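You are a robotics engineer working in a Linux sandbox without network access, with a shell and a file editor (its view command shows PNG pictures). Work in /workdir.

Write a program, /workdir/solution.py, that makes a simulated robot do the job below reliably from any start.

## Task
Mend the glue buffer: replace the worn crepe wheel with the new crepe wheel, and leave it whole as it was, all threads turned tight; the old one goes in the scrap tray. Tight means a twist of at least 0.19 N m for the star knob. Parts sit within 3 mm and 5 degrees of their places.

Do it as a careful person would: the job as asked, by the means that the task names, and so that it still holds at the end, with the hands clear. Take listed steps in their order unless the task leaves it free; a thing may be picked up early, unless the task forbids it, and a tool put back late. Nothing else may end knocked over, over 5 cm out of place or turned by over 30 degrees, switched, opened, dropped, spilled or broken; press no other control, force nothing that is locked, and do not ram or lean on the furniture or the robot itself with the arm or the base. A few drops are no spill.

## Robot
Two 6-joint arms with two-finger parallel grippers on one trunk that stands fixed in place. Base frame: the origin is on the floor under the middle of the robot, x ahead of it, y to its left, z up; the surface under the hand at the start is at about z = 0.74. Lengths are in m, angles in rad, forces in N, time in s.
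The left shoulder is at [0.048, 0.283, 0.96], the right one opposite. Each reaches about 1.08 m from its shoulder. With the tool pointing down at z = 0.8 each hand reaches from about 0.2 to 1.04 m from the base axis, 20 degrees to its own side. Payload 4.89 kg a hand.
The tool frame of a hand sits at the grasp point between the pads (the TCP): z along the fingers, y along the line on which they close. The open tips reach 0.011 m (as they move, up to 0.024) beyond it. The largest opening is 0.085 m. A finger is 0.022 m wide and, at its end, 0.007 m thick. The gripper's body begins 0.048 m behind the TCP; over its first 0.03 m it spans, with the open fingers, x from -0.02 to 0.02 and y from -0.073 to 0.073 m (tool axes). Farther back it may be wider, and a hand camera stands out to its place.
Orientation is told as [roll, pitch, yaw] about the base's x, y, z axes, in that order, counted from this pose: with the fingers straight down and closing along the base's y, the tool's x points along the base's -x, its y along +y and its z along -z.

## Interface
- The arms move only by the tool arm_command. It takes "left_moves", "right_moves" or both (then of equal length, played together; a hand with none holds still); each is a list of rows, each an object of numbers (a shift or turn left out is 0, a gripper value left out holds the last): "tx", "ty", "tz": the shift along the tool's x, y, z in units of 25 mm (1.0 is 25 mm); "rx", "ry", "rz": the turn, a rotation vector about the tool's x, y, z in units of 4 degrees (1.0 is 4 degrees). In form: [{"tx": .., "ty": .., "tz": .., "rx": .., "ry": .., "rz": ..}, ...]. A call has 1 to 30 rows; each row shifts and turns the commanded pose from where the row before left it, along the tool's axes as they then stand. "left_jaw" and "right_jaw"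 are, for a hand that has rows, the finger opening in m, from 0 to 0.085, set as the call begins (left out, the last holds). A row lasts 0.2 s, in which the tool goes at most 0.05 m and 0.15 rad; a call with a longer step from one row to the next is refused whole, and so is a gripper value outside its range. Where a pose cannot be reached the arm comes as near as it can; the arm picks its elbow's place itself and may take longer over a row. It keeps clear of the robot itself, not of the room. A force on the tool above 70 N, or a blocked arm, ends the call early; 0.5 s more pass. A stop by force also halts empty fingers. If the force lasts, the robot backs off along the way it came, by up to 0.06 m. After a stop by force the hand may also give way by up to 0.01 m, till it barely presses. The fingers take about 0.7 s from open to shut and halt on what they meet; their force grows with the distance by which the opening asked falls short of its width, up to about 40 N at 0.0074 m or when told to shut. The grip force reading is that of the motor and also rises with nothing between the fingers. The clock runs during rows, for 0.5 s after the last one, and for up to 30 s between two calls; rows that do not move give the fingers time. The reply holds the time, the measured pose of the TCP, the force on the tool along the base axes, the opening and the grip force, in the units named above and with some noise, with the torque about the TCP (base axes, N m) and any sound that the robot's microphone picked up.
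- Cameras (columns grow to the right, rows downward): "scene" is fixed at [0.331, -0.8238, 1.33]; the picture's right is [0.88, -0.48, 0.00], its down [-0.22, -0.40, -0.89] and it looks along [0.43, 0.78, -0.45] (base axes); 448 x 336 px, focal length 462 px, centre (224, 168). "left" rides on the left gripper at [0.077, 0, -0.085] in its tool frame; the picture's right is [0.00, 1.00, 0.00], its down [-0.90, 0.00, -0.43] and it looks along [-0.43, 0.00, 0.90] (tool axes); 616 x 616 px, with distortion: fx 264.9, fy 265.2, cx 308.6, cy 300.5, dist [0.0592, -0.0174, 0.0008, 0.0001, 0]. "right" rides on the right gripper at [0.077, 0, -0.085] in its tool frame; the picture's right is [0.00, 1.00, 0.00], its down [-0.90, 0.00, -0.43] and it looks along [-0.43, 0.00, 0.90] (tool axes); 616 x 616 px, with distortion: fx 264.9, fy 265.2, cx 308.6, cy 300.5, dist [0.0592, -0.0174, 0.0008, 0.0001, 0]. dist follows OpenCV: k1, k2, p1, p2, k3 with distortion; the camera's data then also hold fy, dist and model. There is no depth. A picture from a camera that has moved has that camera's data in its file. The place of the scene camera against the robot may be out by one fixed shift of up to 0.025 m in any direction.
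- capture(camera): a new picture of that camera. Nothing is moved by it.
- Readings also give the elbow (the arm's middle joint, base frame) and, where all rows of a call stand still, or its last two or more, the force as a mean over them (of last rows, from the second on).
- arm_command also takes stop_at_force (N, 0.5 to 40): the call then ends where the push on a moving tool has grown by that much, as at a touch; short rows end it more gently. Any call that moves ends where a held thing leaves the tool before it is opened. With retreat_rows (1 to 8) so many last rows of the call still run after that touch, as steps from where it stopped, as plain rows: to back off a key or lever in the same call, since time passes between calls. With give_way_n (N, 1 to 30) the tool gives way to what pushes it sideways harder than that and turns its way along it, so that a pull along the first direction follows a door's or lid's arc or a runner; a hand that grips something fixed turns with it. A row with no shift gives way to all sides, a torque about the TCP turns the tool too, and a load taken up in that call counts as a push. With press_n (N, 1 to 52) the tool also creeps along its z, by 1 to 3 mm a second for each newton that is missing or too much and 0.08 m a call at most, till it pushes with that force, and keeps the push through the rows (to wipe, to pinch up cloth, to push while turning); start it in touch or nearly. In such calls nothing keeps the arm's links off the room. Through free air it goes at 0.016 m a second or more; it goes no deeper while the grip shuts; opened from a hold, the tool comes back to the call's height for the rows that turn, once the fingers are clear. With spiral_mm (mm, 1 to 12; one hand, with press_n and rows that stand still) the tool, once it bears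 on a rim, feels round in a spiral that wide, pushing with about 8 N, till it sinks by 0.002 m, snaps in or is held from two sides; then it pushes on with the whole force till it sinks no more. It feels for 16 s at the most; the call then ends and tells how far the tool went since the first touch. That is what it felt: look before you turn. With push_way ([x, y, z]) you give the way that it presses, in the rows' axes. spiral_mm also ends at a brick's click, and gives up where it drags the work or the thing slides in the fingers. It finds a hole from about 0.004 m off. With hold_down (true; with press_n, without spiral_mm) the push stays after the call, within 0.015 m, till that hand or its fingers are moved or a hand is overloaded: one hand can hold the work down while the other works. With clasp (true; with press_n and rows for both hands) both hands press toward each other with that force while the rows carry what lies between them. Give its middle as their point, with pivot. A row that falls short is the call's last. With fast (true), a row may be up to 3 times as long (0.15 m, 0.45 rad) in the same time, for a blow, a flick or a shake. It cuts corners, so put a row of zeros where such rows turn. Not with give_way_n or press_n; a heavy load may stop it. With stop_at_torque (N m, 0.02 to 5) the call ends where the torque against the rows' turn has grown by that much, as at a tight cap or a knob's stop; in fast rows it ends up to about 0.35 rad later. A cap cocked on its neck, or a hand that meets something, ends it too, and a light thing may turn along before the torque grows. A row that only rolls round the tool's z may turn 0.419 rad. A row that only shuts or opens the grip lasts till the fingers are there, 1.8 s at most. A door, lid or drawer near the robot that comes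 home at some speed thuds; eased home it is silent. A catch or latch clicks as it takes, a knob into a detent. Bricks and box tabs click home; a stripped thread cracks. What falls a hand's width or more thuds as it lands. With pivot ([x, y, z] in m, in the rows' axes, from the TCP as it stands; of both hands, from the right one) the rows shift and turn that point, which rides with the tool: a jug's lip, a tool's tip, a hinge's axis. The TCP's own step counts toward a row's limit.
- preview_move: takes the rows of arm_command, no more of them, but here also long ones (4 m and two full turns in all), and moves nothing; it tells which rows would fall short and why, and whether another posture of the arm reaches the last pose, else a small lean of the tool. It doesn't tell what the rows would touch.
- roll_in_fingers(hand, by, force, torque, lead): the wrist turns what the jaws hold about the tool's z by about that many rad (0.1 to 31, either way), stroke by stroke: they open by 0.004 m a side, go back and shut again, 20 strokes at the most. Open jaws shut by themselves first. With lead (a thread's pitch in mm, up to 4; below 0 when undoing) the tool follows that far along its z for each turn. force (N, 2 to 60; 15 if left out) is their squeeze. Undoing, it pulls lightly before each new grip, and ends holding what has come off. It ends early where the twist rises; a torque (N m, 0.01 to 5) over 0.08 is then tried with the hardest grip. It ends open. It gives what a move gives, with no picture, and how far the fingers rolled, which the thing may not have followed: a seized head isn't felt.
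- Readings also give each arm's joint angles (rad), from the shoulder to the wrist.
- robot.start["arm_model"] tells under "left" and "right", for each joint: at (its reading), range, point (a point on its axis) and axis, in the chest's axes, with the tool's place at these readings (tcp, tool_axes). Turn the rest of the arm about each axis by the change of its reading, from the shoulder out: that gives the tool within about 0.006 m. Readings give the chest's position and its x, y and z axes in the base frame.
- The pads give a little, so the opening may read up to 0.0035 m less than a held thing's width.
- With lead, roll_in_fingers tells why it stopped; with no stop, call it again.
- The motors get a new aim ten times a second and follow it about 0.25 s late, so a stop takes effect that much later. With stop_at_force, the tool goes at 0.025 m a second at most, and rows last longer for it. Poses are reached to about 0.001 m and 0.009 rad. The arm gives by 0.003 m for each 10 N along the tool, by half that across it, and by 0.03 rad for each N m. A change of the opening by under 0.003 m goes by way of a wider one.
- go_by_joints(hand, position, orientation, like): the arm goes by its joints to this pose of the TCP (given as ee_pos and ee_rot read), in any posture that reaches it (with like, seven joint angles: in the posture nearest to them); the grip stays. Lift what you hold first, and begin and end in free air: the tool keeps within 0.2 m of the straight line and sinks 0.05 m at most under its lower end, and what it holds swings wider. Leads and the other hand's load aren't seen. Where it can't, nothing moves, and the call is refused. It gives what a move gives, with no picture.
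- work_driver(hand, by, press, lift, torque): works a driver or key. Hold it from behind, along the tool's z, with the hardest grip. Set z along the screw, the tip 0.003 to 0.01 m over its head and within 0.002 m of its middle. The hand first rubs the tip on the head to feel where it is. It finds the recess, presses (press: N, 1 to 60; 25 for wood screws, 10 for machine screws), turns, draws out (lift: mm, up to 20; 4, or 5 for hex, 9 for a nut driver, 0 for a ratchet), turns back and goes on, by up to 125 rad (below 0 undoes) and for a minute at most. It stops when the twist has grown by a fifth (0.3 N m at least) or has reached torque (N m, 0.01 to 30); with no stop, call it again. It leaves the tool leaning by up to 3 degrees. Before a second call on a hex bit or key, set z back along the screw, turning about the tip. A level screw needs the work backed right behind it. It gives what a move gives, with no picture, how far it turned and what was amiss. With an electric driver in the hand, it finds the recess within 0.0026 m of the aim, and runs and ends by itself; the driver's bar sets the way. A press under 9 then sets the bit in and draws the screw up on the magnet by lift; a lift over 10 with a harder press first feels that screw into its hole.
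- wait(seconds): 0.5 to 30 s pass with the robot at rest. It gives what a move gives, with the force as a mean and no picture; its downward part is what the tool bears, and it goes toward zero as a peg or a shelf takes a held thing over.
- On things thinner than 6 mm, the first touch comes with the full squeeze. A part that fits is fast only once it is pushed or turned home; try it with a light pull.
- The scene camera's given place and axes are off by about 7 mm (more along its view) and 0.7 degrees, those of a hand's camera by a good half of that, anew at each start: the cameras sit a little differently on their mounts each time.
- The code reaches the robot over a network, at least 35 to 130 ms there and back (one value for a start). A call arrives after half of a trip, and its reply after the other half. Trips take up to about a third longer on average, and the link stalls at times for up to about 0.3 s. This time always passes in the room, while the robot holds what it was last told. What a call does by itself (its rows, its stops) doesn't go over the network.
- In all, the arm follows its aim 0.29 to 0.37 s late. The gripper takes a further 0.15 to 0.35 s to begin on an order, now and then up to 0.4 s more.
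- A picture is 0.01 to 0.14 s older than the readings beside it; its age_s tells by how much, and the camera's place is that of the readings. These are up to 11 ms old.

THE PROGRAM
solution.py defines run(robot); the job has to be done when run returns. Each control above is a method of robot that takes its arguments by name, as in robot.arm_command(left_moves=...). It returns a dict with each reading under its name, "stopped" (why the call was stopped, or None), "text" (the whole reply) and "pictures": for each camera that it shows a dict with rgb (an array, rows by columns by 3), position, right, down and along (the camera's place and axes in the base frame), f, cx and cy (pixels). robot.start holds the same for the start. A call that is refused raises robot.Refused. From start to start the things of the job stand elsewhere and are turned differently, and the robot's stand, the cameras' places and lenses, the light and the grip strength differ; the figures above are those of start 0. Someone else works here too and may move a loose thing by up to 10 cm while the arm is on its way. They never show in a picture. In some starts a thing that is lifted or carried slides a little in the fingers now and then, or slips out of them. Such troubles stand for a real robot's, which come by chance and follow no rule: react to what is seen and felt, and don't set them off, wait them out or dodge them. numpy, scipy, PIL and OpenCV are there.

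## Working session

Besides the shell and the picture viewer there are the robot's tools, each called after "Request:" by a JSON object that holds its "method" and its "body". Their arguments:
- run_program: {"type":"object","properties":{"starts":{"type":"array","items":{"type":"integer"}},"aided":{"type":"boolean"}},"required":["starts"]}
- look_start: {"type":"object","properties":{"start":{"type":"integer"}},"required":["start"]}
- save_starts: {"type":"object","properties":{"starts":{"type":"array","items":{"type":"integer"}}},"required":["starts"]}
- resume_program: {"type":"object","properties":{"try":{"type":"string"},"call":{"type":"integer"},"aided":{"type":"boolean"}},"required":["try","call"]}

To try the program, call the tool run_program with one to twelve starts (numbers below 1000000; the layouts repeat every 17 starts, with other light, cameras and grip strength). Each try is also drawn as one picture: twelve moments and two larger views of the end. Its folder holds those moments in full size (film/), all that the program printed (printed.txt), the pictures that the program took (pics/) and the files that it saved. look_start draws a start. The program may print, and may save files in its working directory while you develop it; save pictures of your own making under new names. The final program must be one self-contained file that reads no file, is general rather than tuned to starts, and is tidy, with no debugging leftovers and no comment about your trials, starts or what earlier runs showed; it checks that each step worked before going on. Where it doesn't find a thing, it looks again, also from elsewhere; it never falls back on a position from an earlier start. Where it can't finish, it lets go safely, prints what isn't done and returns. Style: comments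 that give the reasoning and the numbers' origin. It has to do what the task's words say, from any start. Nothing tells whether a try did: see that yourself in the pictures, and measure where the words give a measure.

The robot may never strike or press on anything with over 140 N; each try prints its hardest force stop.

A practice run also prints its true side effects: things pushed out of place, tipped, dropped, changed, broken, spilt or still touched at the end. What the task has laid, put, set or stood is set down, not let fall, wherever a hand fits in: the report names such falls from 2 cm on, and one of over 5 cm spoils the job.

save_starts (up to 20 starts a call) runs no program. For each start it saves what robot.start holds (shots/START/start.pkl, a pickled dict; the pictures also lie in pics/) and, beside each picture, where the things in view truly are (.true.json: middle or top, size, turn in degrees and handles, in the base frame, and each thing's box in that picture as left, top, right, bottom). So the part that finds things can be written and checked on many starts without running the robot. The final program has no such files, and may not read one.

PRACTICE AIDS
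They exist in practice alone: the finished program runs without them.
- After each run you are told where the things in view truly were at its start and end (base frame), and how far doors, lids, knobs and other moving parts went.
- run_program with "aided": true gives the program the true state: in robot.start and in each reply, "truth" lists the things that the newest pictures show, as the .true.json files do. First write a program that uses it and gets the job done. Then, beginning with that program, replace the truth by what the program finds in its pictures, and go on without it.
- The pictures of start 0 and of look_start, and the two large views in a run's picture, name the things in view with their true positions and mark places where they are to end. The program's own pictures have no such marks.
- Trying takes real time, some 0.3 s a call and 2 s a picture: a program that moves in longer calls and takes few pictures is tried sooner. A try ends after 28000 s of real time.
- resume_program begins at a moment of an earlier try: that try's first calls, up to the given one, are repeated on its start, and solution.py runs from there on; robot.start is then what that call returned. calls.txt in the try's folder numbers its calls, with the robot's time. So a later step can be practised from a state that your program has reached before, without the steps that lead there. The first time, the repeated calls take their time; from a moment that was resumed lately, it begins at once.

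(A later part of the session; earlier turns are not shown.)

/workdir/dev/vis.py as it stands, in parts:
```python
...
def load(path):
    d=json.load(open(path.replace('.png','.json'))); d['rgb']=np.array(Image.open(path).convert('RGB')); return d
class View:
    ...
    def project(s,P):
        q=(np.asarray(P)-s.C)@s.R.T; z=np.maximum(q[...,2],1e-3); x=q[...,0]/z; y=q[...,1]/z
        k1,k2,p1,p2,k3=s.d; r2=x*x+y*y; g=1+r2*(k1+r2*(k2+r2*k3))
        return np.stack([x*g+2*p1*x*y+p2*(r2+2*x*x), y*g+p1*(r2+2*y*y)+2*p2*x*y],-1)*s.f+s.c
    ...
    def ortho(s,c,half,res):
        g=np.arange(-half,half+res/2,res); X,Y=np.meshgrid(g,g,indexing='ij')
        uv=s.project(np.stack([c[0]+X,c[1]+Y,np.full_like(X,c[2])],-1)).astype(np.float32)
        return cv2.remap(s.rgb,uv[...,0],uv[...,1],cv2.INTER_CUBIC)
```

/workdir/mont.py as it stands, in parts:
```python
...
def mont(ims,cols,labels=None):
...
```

View /workdir/a.png

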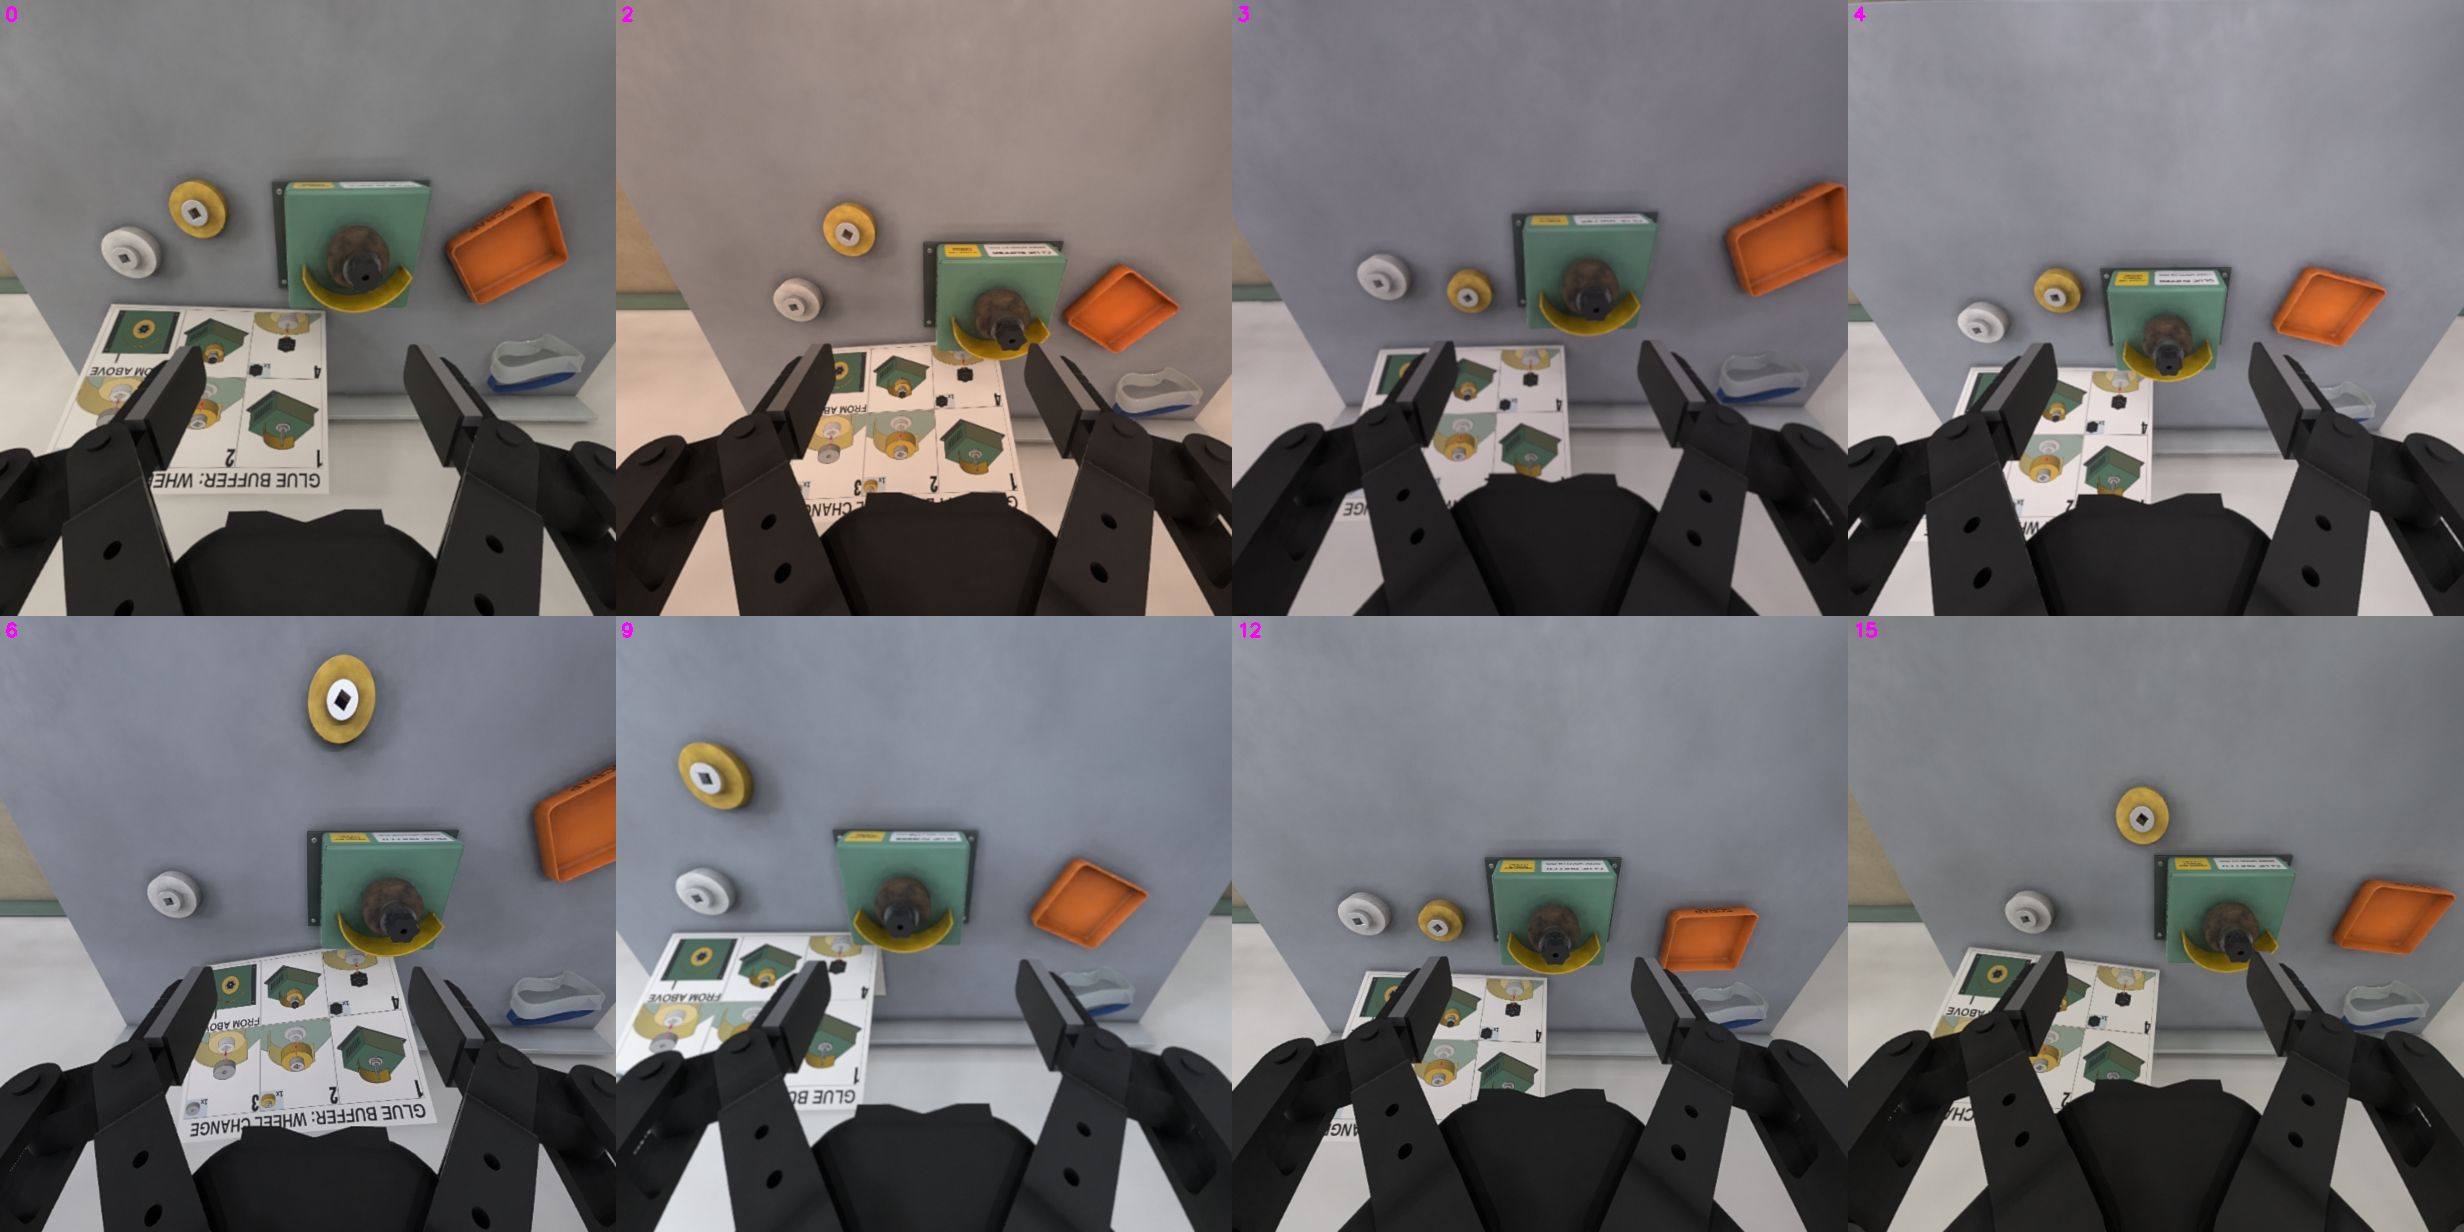

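View /workdir/b.png

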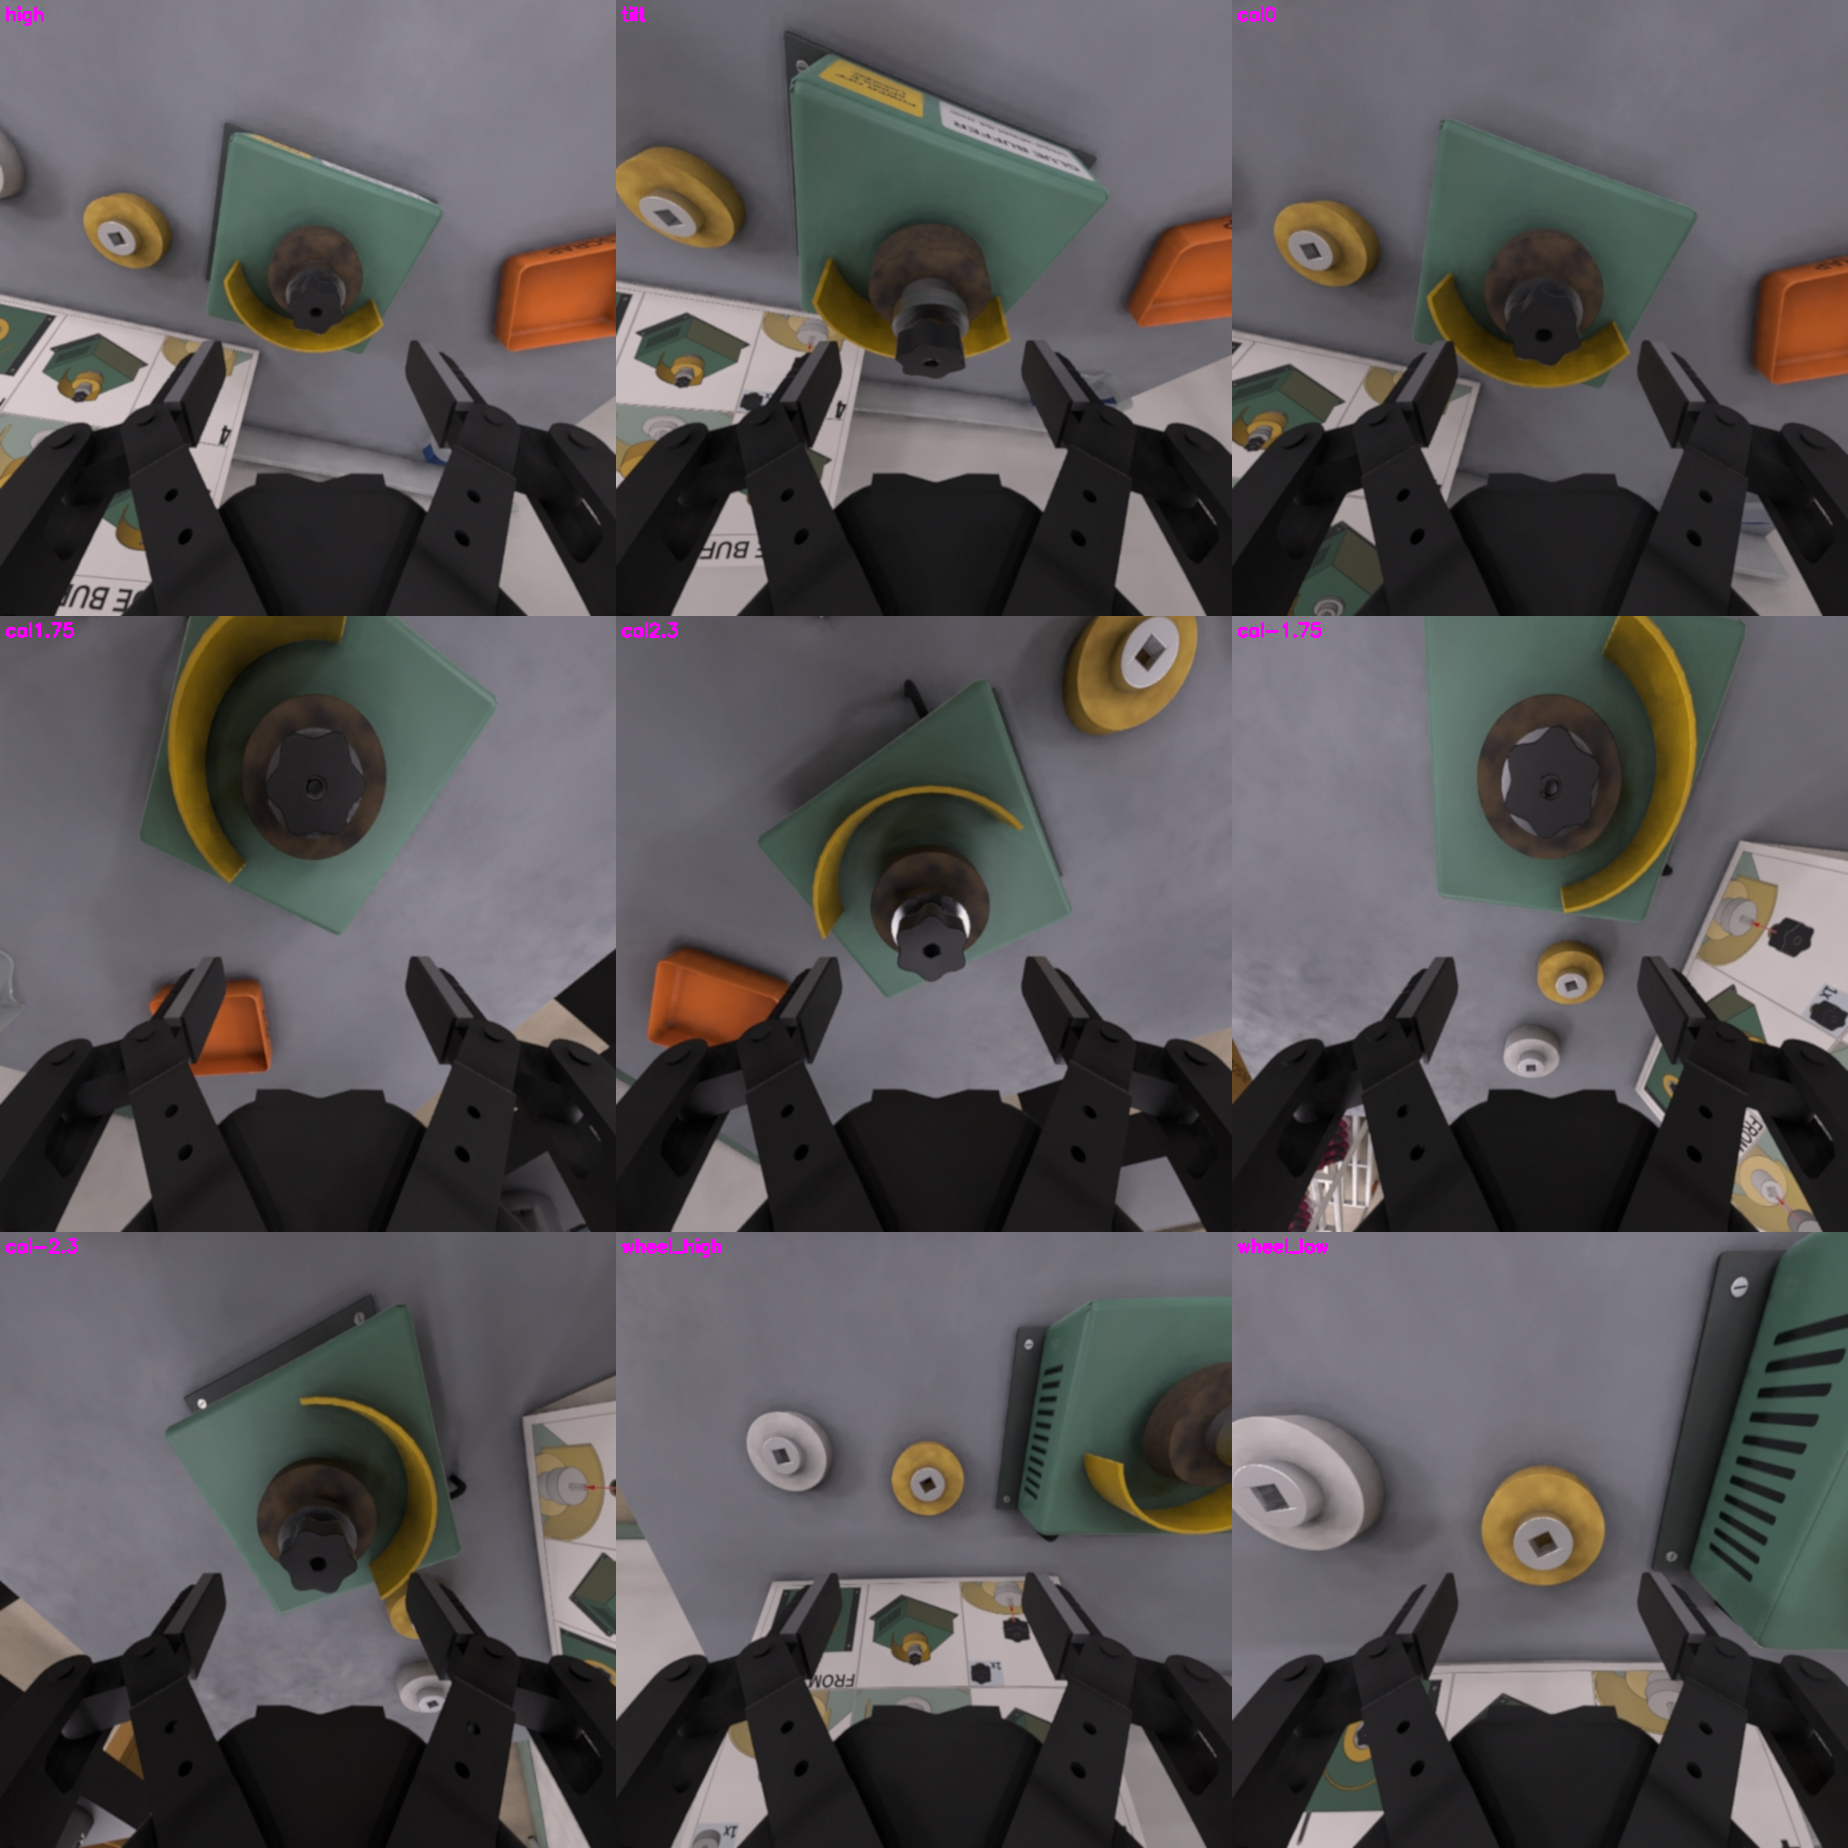

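```bash
cd /workdir && ls runs/006_start0/pics/*.png runs/007_start0/pics/*.png | xargs -n1 basename | tr '\n' ' ' && cat > dev/show2.py <<'E'
import sys; sys.path.insert(0,'dev'); sys.path.insert(0,'.')
import glob
from vis import *; from mont import mont
F=[f'runs/006_start0/pics/{k}_right.png' for k in ['054','058','066','070','072','079','086','089','093','111']]+sorted(glob.glob('runs/007_start0/pics/*_right.png'))
import os
F=[f for f in F if os.path.exists(f)]
ims=[cv2.resize(load(f)['rgb'][170:470,158:458],None,fx=1.3,fy=1.3,interpolation=cv2.INTER_CUBIC) for f in F]
Image.fromarray(mont(ims,5,[f[5:8]+f[-14:-10] for f in F])).save('a.png')
E
python dev/show2.py; cat dev/explore6.py; cat dev/explore5.py
```

```text
000_left.png 000_right.png 000_scene.png 054_right.png 058_right.png 066_right.png 070_right.png 072_right.png 074_right.png 076_right.png 079_right.png 086_right.png 089_right.png 093_right.png 095_right.png 101_right.png 108_right.png 111_right.png 113_right.png 116_right.png 118_right.png 129_right.png 139_right.png 142_right.png 144_right.png 156_right.png 164_right.png 166_right.png 177_right.png 182_right.png 185_right.png 193_right.png 200_right.png def settle(A,p,R=None,tol=0.0005,n=6):
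    for i in range(n):
        e=np.array(p)-A.p
        if np.linalg.norm(e[:2])<tol and abs(e[2])<0.001: break
        A.sync(); A.go(p,R,still=1)
    A.show(f'settled {i}')
def run(robot):
    A=Arm(robot,'right')
    S=np.array([0.7,-0.05])
    y=np.radians(23)
    A.go([0.657,-0.291,0.95],down(y),jaw=0.06)
    A.go([0.657,-0.291,0.82]); settle(A,[0.657,-0.291,0.768+tips(0.038)],down(y))
    A.cmd([{}],jaw=0.0);A.show('grip')
    A.go(A.pc+[0,0,0.18]);A.go([*S,0.97],down(0),still=1);A.show()
    t=truth(tr(robot,'new crepe wheel'),'new crepe wheel')
    A.go([*S,0.94]);settle(A,[*S,0.935],down(0))
    A.go([*S,0.885],step=0.003,stop_at_force=5);A.show('down');tr(robot,'new crepe wheel')
    if A.p[2]>0.895:
        A.cmd([{}]*5,press_n=10,spiral_mm=3);A.show('spiral');tr(robot,'new crepe wheel')
    A.cmd([{}],jaw=0.07);A.show('open');tr(robot,'new crepe wheel')
    A.go([*S,0.95]);A.go([0.55,-0.049,0.95]);A.go([0.55,-0.049,0.79]);settle(A,[0.55,-0.049,0.742+tips(0.048)],down(0))
    A.cmd([{}],jaw=0.0);A.show('grip')
    A.go(A.pc+[0,0,0.18]);A.go([*S,0.94],down(0),still=1);A.show();tr(robot,'steel flange')
    settle(A,[*S,0.927],down(0))
    A.go([*S,0.90],step=0.002,stop_at_force=5);A.show('down');tr(robot,'steel flange')
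    if A.p[2]>0.908:
        A.cmd([{}]*5,press_n=10,spiral_mm=3);A.show('spiral');tr(robot,'steel flange')
    A.cmd([{}],jaw=0.07);A.show('open');tr(robot,'steel flange')
    A.go([*S,0.95]);A.go([0.55,-0.15,0.95],jaw=0.06);A.go([0.55,-0.15,0.79]);settle(A,[0.55,-0.15,0.747+tips(0.038)],down(0))
    A.cmd([{}],jaw=0.0);A.show('grip')
    A.go(A.pc+[0,0,0.18]);A.go([*S,0.945],down(0),still=1);A.show();tr(robot,'star knob')
    A.turn(-np.radians(150));A.show()
    settle(A,[*S,0.935],down(np.radians(150)))
    A.go([*S,0.92],step=0.001,stop_at_force=4);A.show('down');tr(robot,'star knob')
    for i in range(3):
        A.turn(5*np.pi/3,0.00125*5/6+(0.001 if i==0 else 0),still=2);A.show('turned');tr(robot,'star knob')
        z0=A.p[2]
        A.cmd([{'tz':-0.12},{},{}]); A.show('  pull')
        A.cmd([{'tz':0.12},{},{}]);A.show('  back')
        A.cmd([{}],jaw=0.052)
        A.turn(-5*np.pi/3,0)
        A.cmd([{}],jaw=0.0);A.show('grip')
def run(robot):
    A=Arm(robot,'right')
    k=np.array([0.7,-0.05,0.916])
    A.go(k+[0,0,0.06],down(0,0)); A.show()
    y0=np.radians(-150)
    A.go(k+[0,0,0.06],down(y0,0)); A.show()
    z=0.922
    A.go([0.7,-0.05,z],jaw=0.052); A.show()
    for i in range(20):
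        A.cmd([{}],jaw=0.0); A.show('grip')
        A.turn(-5*np.pi/3,-0.00125*5/6)
        A.show('turned')
        if i>=5:
            z0=A.p[2]
            A.cmd([{'tz':-0.12},{},{}]); A.show('  pull')
            if A.p[2]-z0>0.0015: break
            A.cmd([{'tz':0.12}]);
        A.cmd([{}],jaw=0.052)
        A.turn(5*np.pi/3,0)
    tr(robot,'star knob')
    A.go(A.pc+[0,0,0.04],step=0.01);A.show()
    A.turn(np.radians(150));A.show()
    tr(robot,'star knob')
    A.go([0.55,-0.15,0.97]);A.show()
    A.go([0.55,-0.15,0.785]);A.show()
    A.go([0.55,-0.15,0.76],step=0.002,stop_at_force=3);A.show('touch');print(A.last['text'])
    A.cmd([{},{},{}]);A.show()
    A.cmd([{}],jaw=0.06);A.show()
    A.go([0.55,-0.15,0.80],down(0),still=1);A.show();tr(robot,'star knob')
    A.go([0.55,-0.15,0.95],jaw=0.07);A.show()
    A.go([0.75,-0.05,0.945],still=1);A.show();tr(robot,'steel flange')
    A.go([0.70,-0.05,0.945],still=1);A.show();tr(robot,'steel flange')
    A.go([0.70,-0.05,0.882+tips(0.048)],still=1);A.show();tr(robot,'steel flange')
    A.cmd([{}],jaw=0.0); A.show('grip');tr(robot,'steel flange')
    A.go(A.pc+[0,0,0.04],step=0.005,still=3);A.show();tr(robot,'steel flange')
    A.go([0.55,-0.05,0.95]);A.show()
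    A.go([0.55,-0.05,0.775]);A.show()
    A.go([0.55,-0.05,0.75],step=0.002,stop_at_force=3);A.show('touch')
    A.cmd([{}],jaw=0.07);A.show()
    A.go([0.55,-0.05,0.80],down(0),still=1);A.show();tr(robot,'steel flange')
    A.go([0.55,-0.05,0.95],jaw=0.06);A.show()
    A.go([0.75,-0.05,0.945],still=1);A.show();tr(robot,'worn crepe wheel')
    A.go([0.70,-0.05,0.945],still=1);A.show()
    A.go([0.70,-0.05,0.868+tips(0.038)],still=1);A.show();tr(robot,'worn crepe wheel')
    A.cmd([{}],jaw=0.0); A.show('grip');tr(robot,'worn crepe wheel')
    for i in range(4):
        A.go(A.pc+[0,0,0.02],step=0.005,still=3);A.show()
    tr(robot,'worn crepe wheel')
    A.go([0.52,0.08,0.97]);A.show()
    A.go([0.52,0.08,0.805]);A.show()
    A.go([0.52,0.08,0.78],step=0.002,stop_at_force=3);A.show('touch')
    A.cmd([{}],jaw=0.06);A.show()
    A.go([0.52,0.08,0.83],down(0),still=1);A.show();tr(robot,'worn crepe wheel')
    A.go([0.52,0.08,0.95],jaw=0.085);A.show()
    A.go([0.76,-0.05,0.935],still=1);A.show();tr(robot)
    A.go([0.70,-0.05,0.935],still=1);A.show();tr(robot)
    A.go([0.70,-0.05,0.89],still=1);A.show();tr(robot)
    A.go([0.66,-0.05,0.88],down(0,-0.6),still=1);A.show();tr(robot)
    A.go([0.66,-0.05,0.95],down(0,0),still=1);A.show()
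```

View /workdir/a.png

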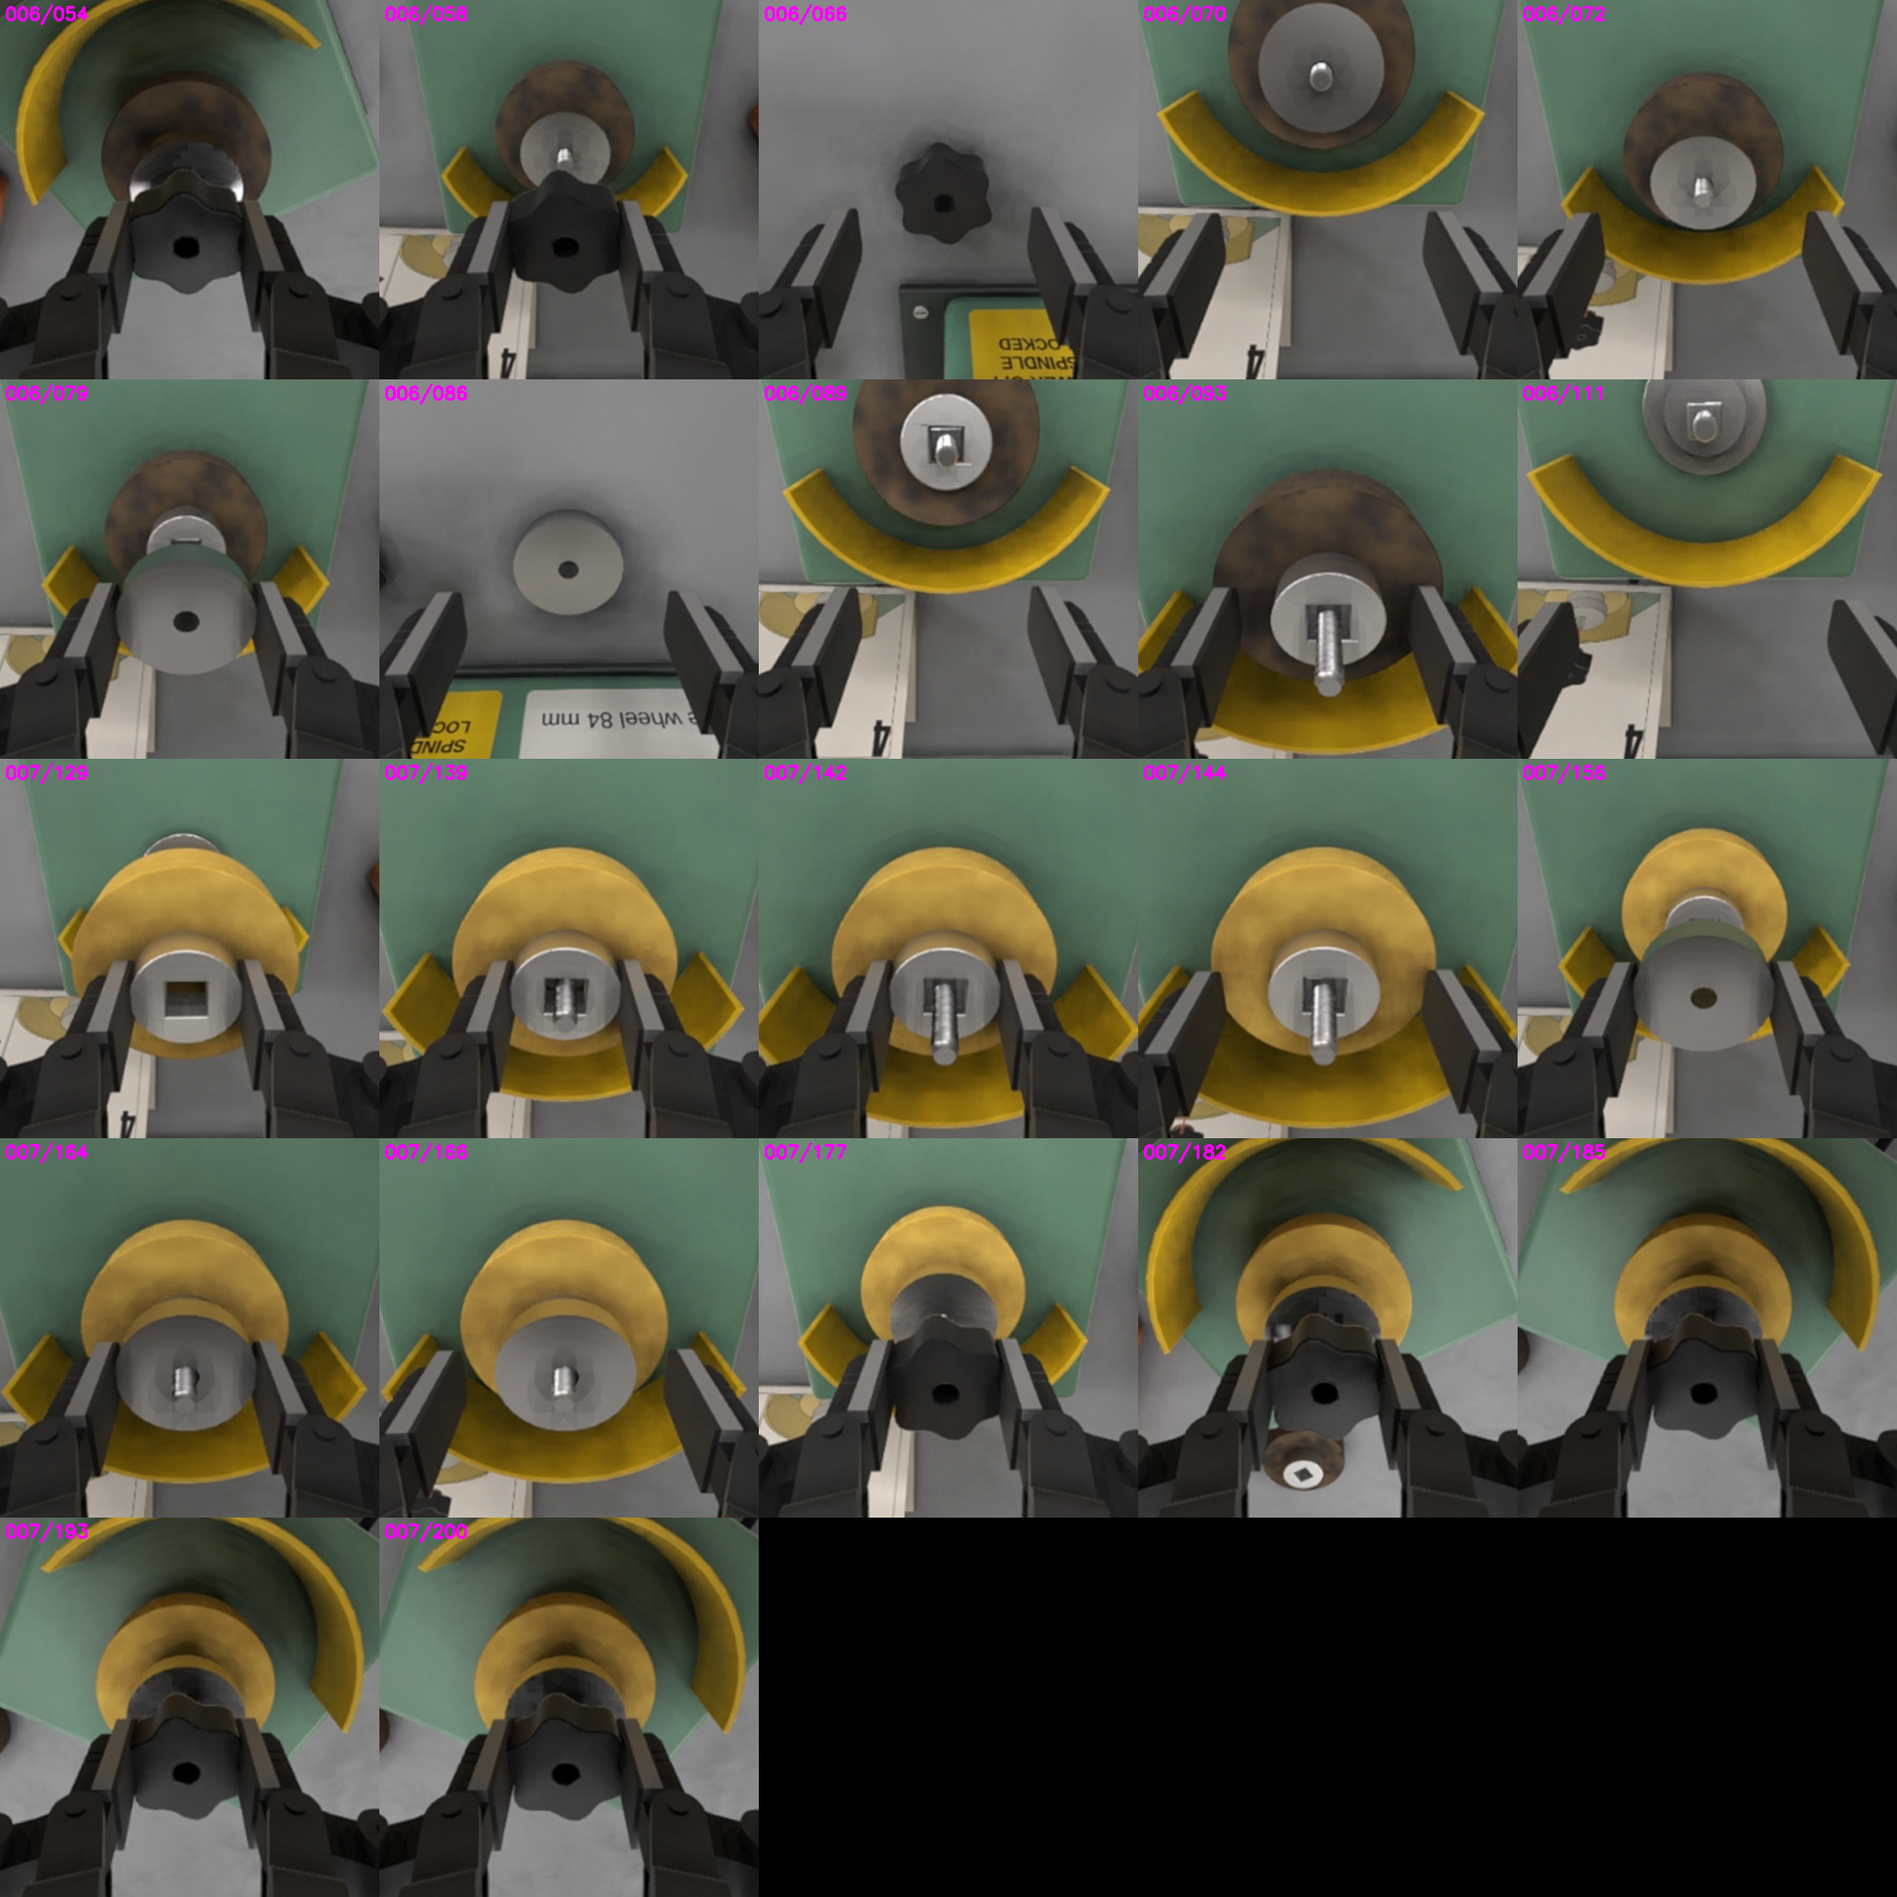

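```bash
cd /workdir && cat > dev/stat1.py <<'E'
import sys; sys.path.insert(0,'dev'); sys.path.insert(0,'.')
import pickle
from vis import *; from mont import mont
np.set_printoptions(precision=2,suppress=True,linewidth=200)
for s in range(17):
    d=pickle.load(open(f'shots/{s}/start.pkl','rb'))
    if s==0: print(d['arm_model']['right']); print([k for k in d])
    print(s,d['chest position'],d['chest axes'][0],d['right_ee_pos'],d['left_ee_pos'],d['right_ee_rot'],d['left_ee_rot'])
S=[0,2,3,4,6,9,12,15]
for s in S:
    D=pickle.load(open(f'runs/010_start{s}/data.pkl','rb'))
    T={t['name']:t for t in D[0]['truth']}
    w=np.median(D[0]['pic']['rgb'][:300].reshape(-1,3),0)
    out=[]
    for d in (D[0],D[1]):
        v=View(d['pic']); im=(cv2.GaussianBlur(d['pic']['rgb'],(0,0),1)+4.)/(w+4)
        def col(P):
            u=v.project(np.array(P)).astype(int); u=np.clip(u,0,615); c=im[u[1],u[0]]; return np.array([c.mean(),np.log(c[0]/c[1]),np.log(c[2]/c[1])])
        k=np.array(T['star knob']['centre']); n=np.array(T['new crepe wheel']['centre']); t=np.array(T['scrap tray']['top'])
        print(s,w,'green',col(k+[-.04,.07,-.078]),'brown',col(k+[-.03,0,-.038]),'knob',col(k+[0,.01,.012]),'yel',col(n+[-.028,0,.006]),'tray',col(t),'tab',col([k[0]-.15,k[1]+.06,.74]))
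v=View(load('runs/006_start0/pics/066_right.png'),np.load('dev/mount0.npy'))
o=v.ortho([.55,-.15,.764],.03,.0001); o=(255*(o/255.)**.5).astype(np.uint8)
D=pickle.load(open(f'runs/010_start0/data.pkl','rb'))
ims=[o]
for d in D:
    if '1.75' in d['tag']:
        v=View(d['pic'],np.load('dev/mount0.npy')); o=v.ortho([.7,-.05,.916],.03,.0001); ims.append((255*(o/255.)**.5).astype(np.uint8))
for o in ims:
    for r in (42,150,170,190): cv2.circle(o,(300,300),r,(255,0,255),1)
Image.fromarray(mont(ims,3)).save('a.png')
E
python dev/stat1.py
```

```text
{'at': [0.0288, -0.03176, 0.0, 1.62577, 1.59401, 1.5708, 0.02897], 'range': [[-2.96706, 2.96706], [-1.65806, 1.95477], [0.0, 0.0], [0.03491, 2.86234], [-1.15192, 4.76475], [-2.96706, 2.96706], [-3.05433, 3.05433]], 'point': [[0.06, -0.42, 0.0], [0.056, -0.2821, 0.0], [0.056, -0.2821, 0.0], [0.0463, -0.4134, 0.4248], [0.4381, -0.4021, 0.4156], [0.4344, -0.2752, 0.4156], [0.5344, -0.2723, 0.3156]], 'axis': [[0.0, 0.0, 1.0], [-0.0288, 0.9996, 0.0], [0.0, 0.0, 0.0], [-0.0288, 0.9996, 0.0], [0.0288, -0.9996, 0.0], [-0.9996, -0.0288, 0.0001], [-0.0001, 0.0, -1.0]], 'slides': [False, False, False, False, False, False, False], 'tcp': [0.5344, -0.2723, 0.1736], 'tool_axes': [[-1.0, 0.0002, 0.0001], [0.0002, 1.0, 0.0], [-0.0001, 0.0, -1.0]]}
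['stopped', 'text', 'clock', 'left_ee_pos', 'left_ee_rot', 'left_force', 'left_torque', 'left_gripper_width', 'left_grasp_force', 'left_joint angles', 'left_elbow', 'right_ee_pos', 'right_ee_rot', 'right_force', 'right_torque', 'right_gripper_width', 'right_grasp_force', 'right_joint angles', 'right_elbow', 'chest position', 'chest axes', 'pictures', 'arm_model']
0 [-0.0001, -0.0, 0.9598] [1.0, -0.0002, 0.0] [0.5342, -0.2724, 1.1338] [0.6082, 0.2372, 1.1182] [0.0, 0.0, 0.0] [0.0, 0.0, 0.0]
1 [0.0, 0.0, 0.96] [1.0, -0.0002, 0.0] [0.5068, -0.3517, 1.1865] [0.4663, 0.0876, 1.1779] [0.0, 0.0, 0.0] [0.0, 0.0, 0.0]
2 [0.0, -0.0001, 0.96] [1.0, -0.0002, 0.0] [0.5344, -0.1689, 1.0931] [0.5337, 0.1711, 1.1373] [0.002, 0.0, 0.0] [0.0, 0.0, 0.0]
3 [-0.0, -0.0002, 0.9599] [1.0, -0.0002, 0.0] [0.4962, -0.2602, 1.1043] [0.5191, 0.2119, 1.1384] [0.0, 0.0, 0.0] [0.0, 0.0, 0.0]
4 [-0.0001, -0.0001, 0.96] [1.0, 0.0, 0.0] [0.641, -0.4127, 1.1332] [0.5403, 0.1491, 1.1532] [0.0, 0.0, 0.0] [0.0, 0.0, 0.0]
5 [0.0001, -0.0003, 0.96] [1.0, -0.0002, 0.0] [0.5904, -0.1658, 1.0965] [0.5137, 0.2246, 1.1338] [0.0, 0.0, 0.0] [0.0, 0.0, 0.0]
6 [0.0001, -0.0002, 0.9601] [1.0, 0.0, 0.0] [0.4542, -0.1373, 1.1963] [0.4858, 0.2795, 1.1863] [0.0, -0.002, 0.0] [0.0, 0.0, 0.0]
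7 [-0.0001, 0.0001, 0.9601] [1.0, -0.0002, 0.0] [0.5176, -0.2149, 1.1305] [0.5203, 0.2087, 1.1617] [0.002, -0.002, 0.0] [0.0, 0.0, 0.0]
8 [0.0001, 0.0001, 0.9602] [1.0, -0.0002, 0.0] [0.5037, -0.246, 1.1824] [0.6186, 0.3128, 1.1038] [0.0, 0.0, 0.0] [0.0, 0.0, 0.0]
9 [-0.0002, -0.0001, 0.9601] [1.0, -0.0002, 0.0] [0.6167, -0.3916, 1.158] [0.5344, 0.1694, 1.1334] [-0.002, 0.0, 0.0] [0.0, 0.0, 0.0]
10 [0.0, 0.0001, 0.9602] [1.0, 0.0, 0.0] [0.5358, -0.1647, 1.1466] [0.4942, 0.2648, 1.1057] [0.0, 0.0, 0.0] [0.0, 0.0, 0.0]
11 [0.0001, 0.0001, 0.96] [1.0, -0.0002, 0.0] [0.5255, -0.3021, 1.1471] [0.468, 0.076, 1.1805] [0.0, 0.0, 0.0] [0.0, 0.0, 0.0]
12 [-0.0002, -0.0001, 0.9601] [1.0, -0.0002, 0.0] [0.5602, -0.2451, 1.1795] [0.5239, 0.1997, 1.1339] [0.0, 0.0, 0.0] [0.0, 0.0, 0.0]
13 [-0.0, 0.0001, 0.9599] [1.0, -0.0002, 0.0] [0.5227, -0.2027, 1.1966] [0.4912, 0.2699, 1.156] [0.0, 0.0, 0.0] [0.0, 0.0, 0.0]
14 [-0.0, 0.0001, 0.9601] [1.0, -0.0002, 0.0] [0.5485, -0.3696, 1.1153] [0.5461, 0.1273, 1.1049] [-0.003, -0.001, 0.0] [0.0, 0.0, 0.0]
15 [-0.0, -0.0001, 0.96] [1.0, 0.0, 0.0] [0.5392, -0.1532, 1.1344] [0.4787, 0.2913, 1.1991] [0.0, 0.0, 0.0] [0.0, 0.0, 0.0]
16 [-0.0, -0.0001, 0.96] [1.0, -0.0002, 0.0] [0.6028, -0.2538, 1.1283] [0.5887, 0.2092, 1.1362] [0.0, 0.0, 0.0] [0.0, 0.0, 0.0]
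0 [125. 123. 123.] green [ 0.78 -0.3  -0.18] brown [ 0.41  0.12 -0.19] knob [ 0.36  0.03 -0.02] yel [ 0.93  0.21 -0.73] tray [ 0.81  0.68 -0.87] tab [ 1.02 -0.02  0.  ]
0 [125. 123. 123.] green [ 0.78 -0.3  -0.19] brown [ 0.42  0.14 -0.16] knob [ 0.32  0.03 -0.02] yel [ 0.88  0.22 -0.73] tray [ 0.79  0.69 -0.87] tab [ 1.   -0.01  0.01]
2 [149. 133. 127.] green [ 0.76 -0.27 -0.19] brown [ 0.46  0.18 -0.23] knob [ 0.33  0.05 -0.02] yel [ 1.    0.2  -0.75] tray [ 0.79  0.68 -0.91] tab [ 1.03 -0.    0.  ]
2 [149. 133. 127.] green [ 0.78 -0.28 -0.19] brown [ 0.47  0.19 -0.22] knob [ 0.32  0.06 -0.05] yel [ 0.39  0.17 -0.32] tray [ 0.81  0.67 -0.91] tab [ 1.07 -0.01 -0.  ]
3 [121. 117. 126.] green [ 0.77 -0.28 -0.18] brown [ 0.48  0.17 -0.22] knob [ 0.34  0.02 -0.05] yel [ 0.9   0.22 -0.73] tray [ 0.82  0.67 -0.86] tab [ 1.03 -0.01  0.01]
3 [121. 117. 126.] green [ 0.84 -0.29 -0.18] brown [ 0.49  0.18 -0.22] knob [ 0.34  0.04 -0.02] yel [ 0.95  0.22 -0.74] tray [ 0.88  0.68 -0.85] tab [ 1.11 -0.01  0.01]
4 [145. 144. 153.] green [ 0.75 -0.29 -0.18] brown [ 0.45  0.16 -0.2 ] knob [ 0.36  0.03 -0.04] yel [ 0.94  0.21 -0.75] tray [ 0.83  0.67 -0.86] tab [ 1.01 -0.01 -0.01]
4 [145. 144. 153.] green [ 0.79 -0.29 -0.17] brown [ 0.42  0.15 -0.19] knob [ 0.32  0.03 -0.02] yel [ 0.9   0.21 -0.75] tray [ 0.82  0.66 -0.85] tab [ 1.01 -0.   -0.  ]
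6 [123. 127. 138.] green [ 0.77 -0.3  -0.18] brown [ 0.5   0.17 -0.21] knob [ 0.33  0.03 -0.01] yel [ 0.93  0.23 -0.71] tray [ 0.77  0.69 -0.84] tab [ 1.02 -0.01  0.01]
6 [123. 127. 138.] green [ 0.74 -0.3  -0.18] brown [ 0.44  0.16 -0.21] knob [ 0.3   0.01 -0.03] yel [ 0.74 -0.   -0.01] tray [ 0.73  0.69 -0.85] tab [ 0.97 -0.01  0.  ]
9 [132. 138. 150.] green [ 0.79 -0.28 -0.17] brown [ 0.41  0.16 -0.17] knob [ 0.35  0.02 -0.04] yel [ 1.    0.21 -0.74] tray [ 0.82  0.68 -0.84] tab [ 1.03 -0.01 -0.  ]
9 [132. 138. 150.] green [ 0.85 -0.28 -0.18] brown [ 0.44  0.13 -0.18] knob [ 0.36  0.02 -0.04] yel [ 0.65  0.22 -0.77] tray [ 0.86  0.66 -0.84] tab [ 1.07 -0.01 -0.01]
12 [132. 135. 143.] green [ 0.74 -0.29 -0.18] brown [ 0.4   0.15 -0.23] knob [ 0.33  0.04 -0.01] yel [ 0.79  0.23 -0.74] tray [ 0.77  0.69 -0.89] tab [1.   0.   0.01]
12 [132. 135. 143.] green [ 0.74 -0.29 -0.18] brown [ 0.44  0.17 -0.22] knob [ 0.3   0.05 -0.01] yel [ 0.91  0.21 -0.75] tray [ 0.73  0.69 -0.89] tab [ 1.   -0.01  0.  ]
15 [125. 126. 128.] green [ 0.74 -0.29 -0.17] brown [ 0.41  0.15 -0.16] knob [ 0.35  0.07 -0.08] yel [ 0.98  0.21 -0.72] tray [ 0.8   0.68 -0.94] tab [ 1.   -0.02  0.01]
15 [125. 126. 128.] green [ 0.78 -0.3  -0.18] brown [ 0.42  0.16 -0.18] knob [ 0.3   0.06 -0.02] yel [ 0.9   0.04 -0.06] tray [ 0.83  0.67 -0.93] tab [ 1.01 -0.02  0.01]
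```

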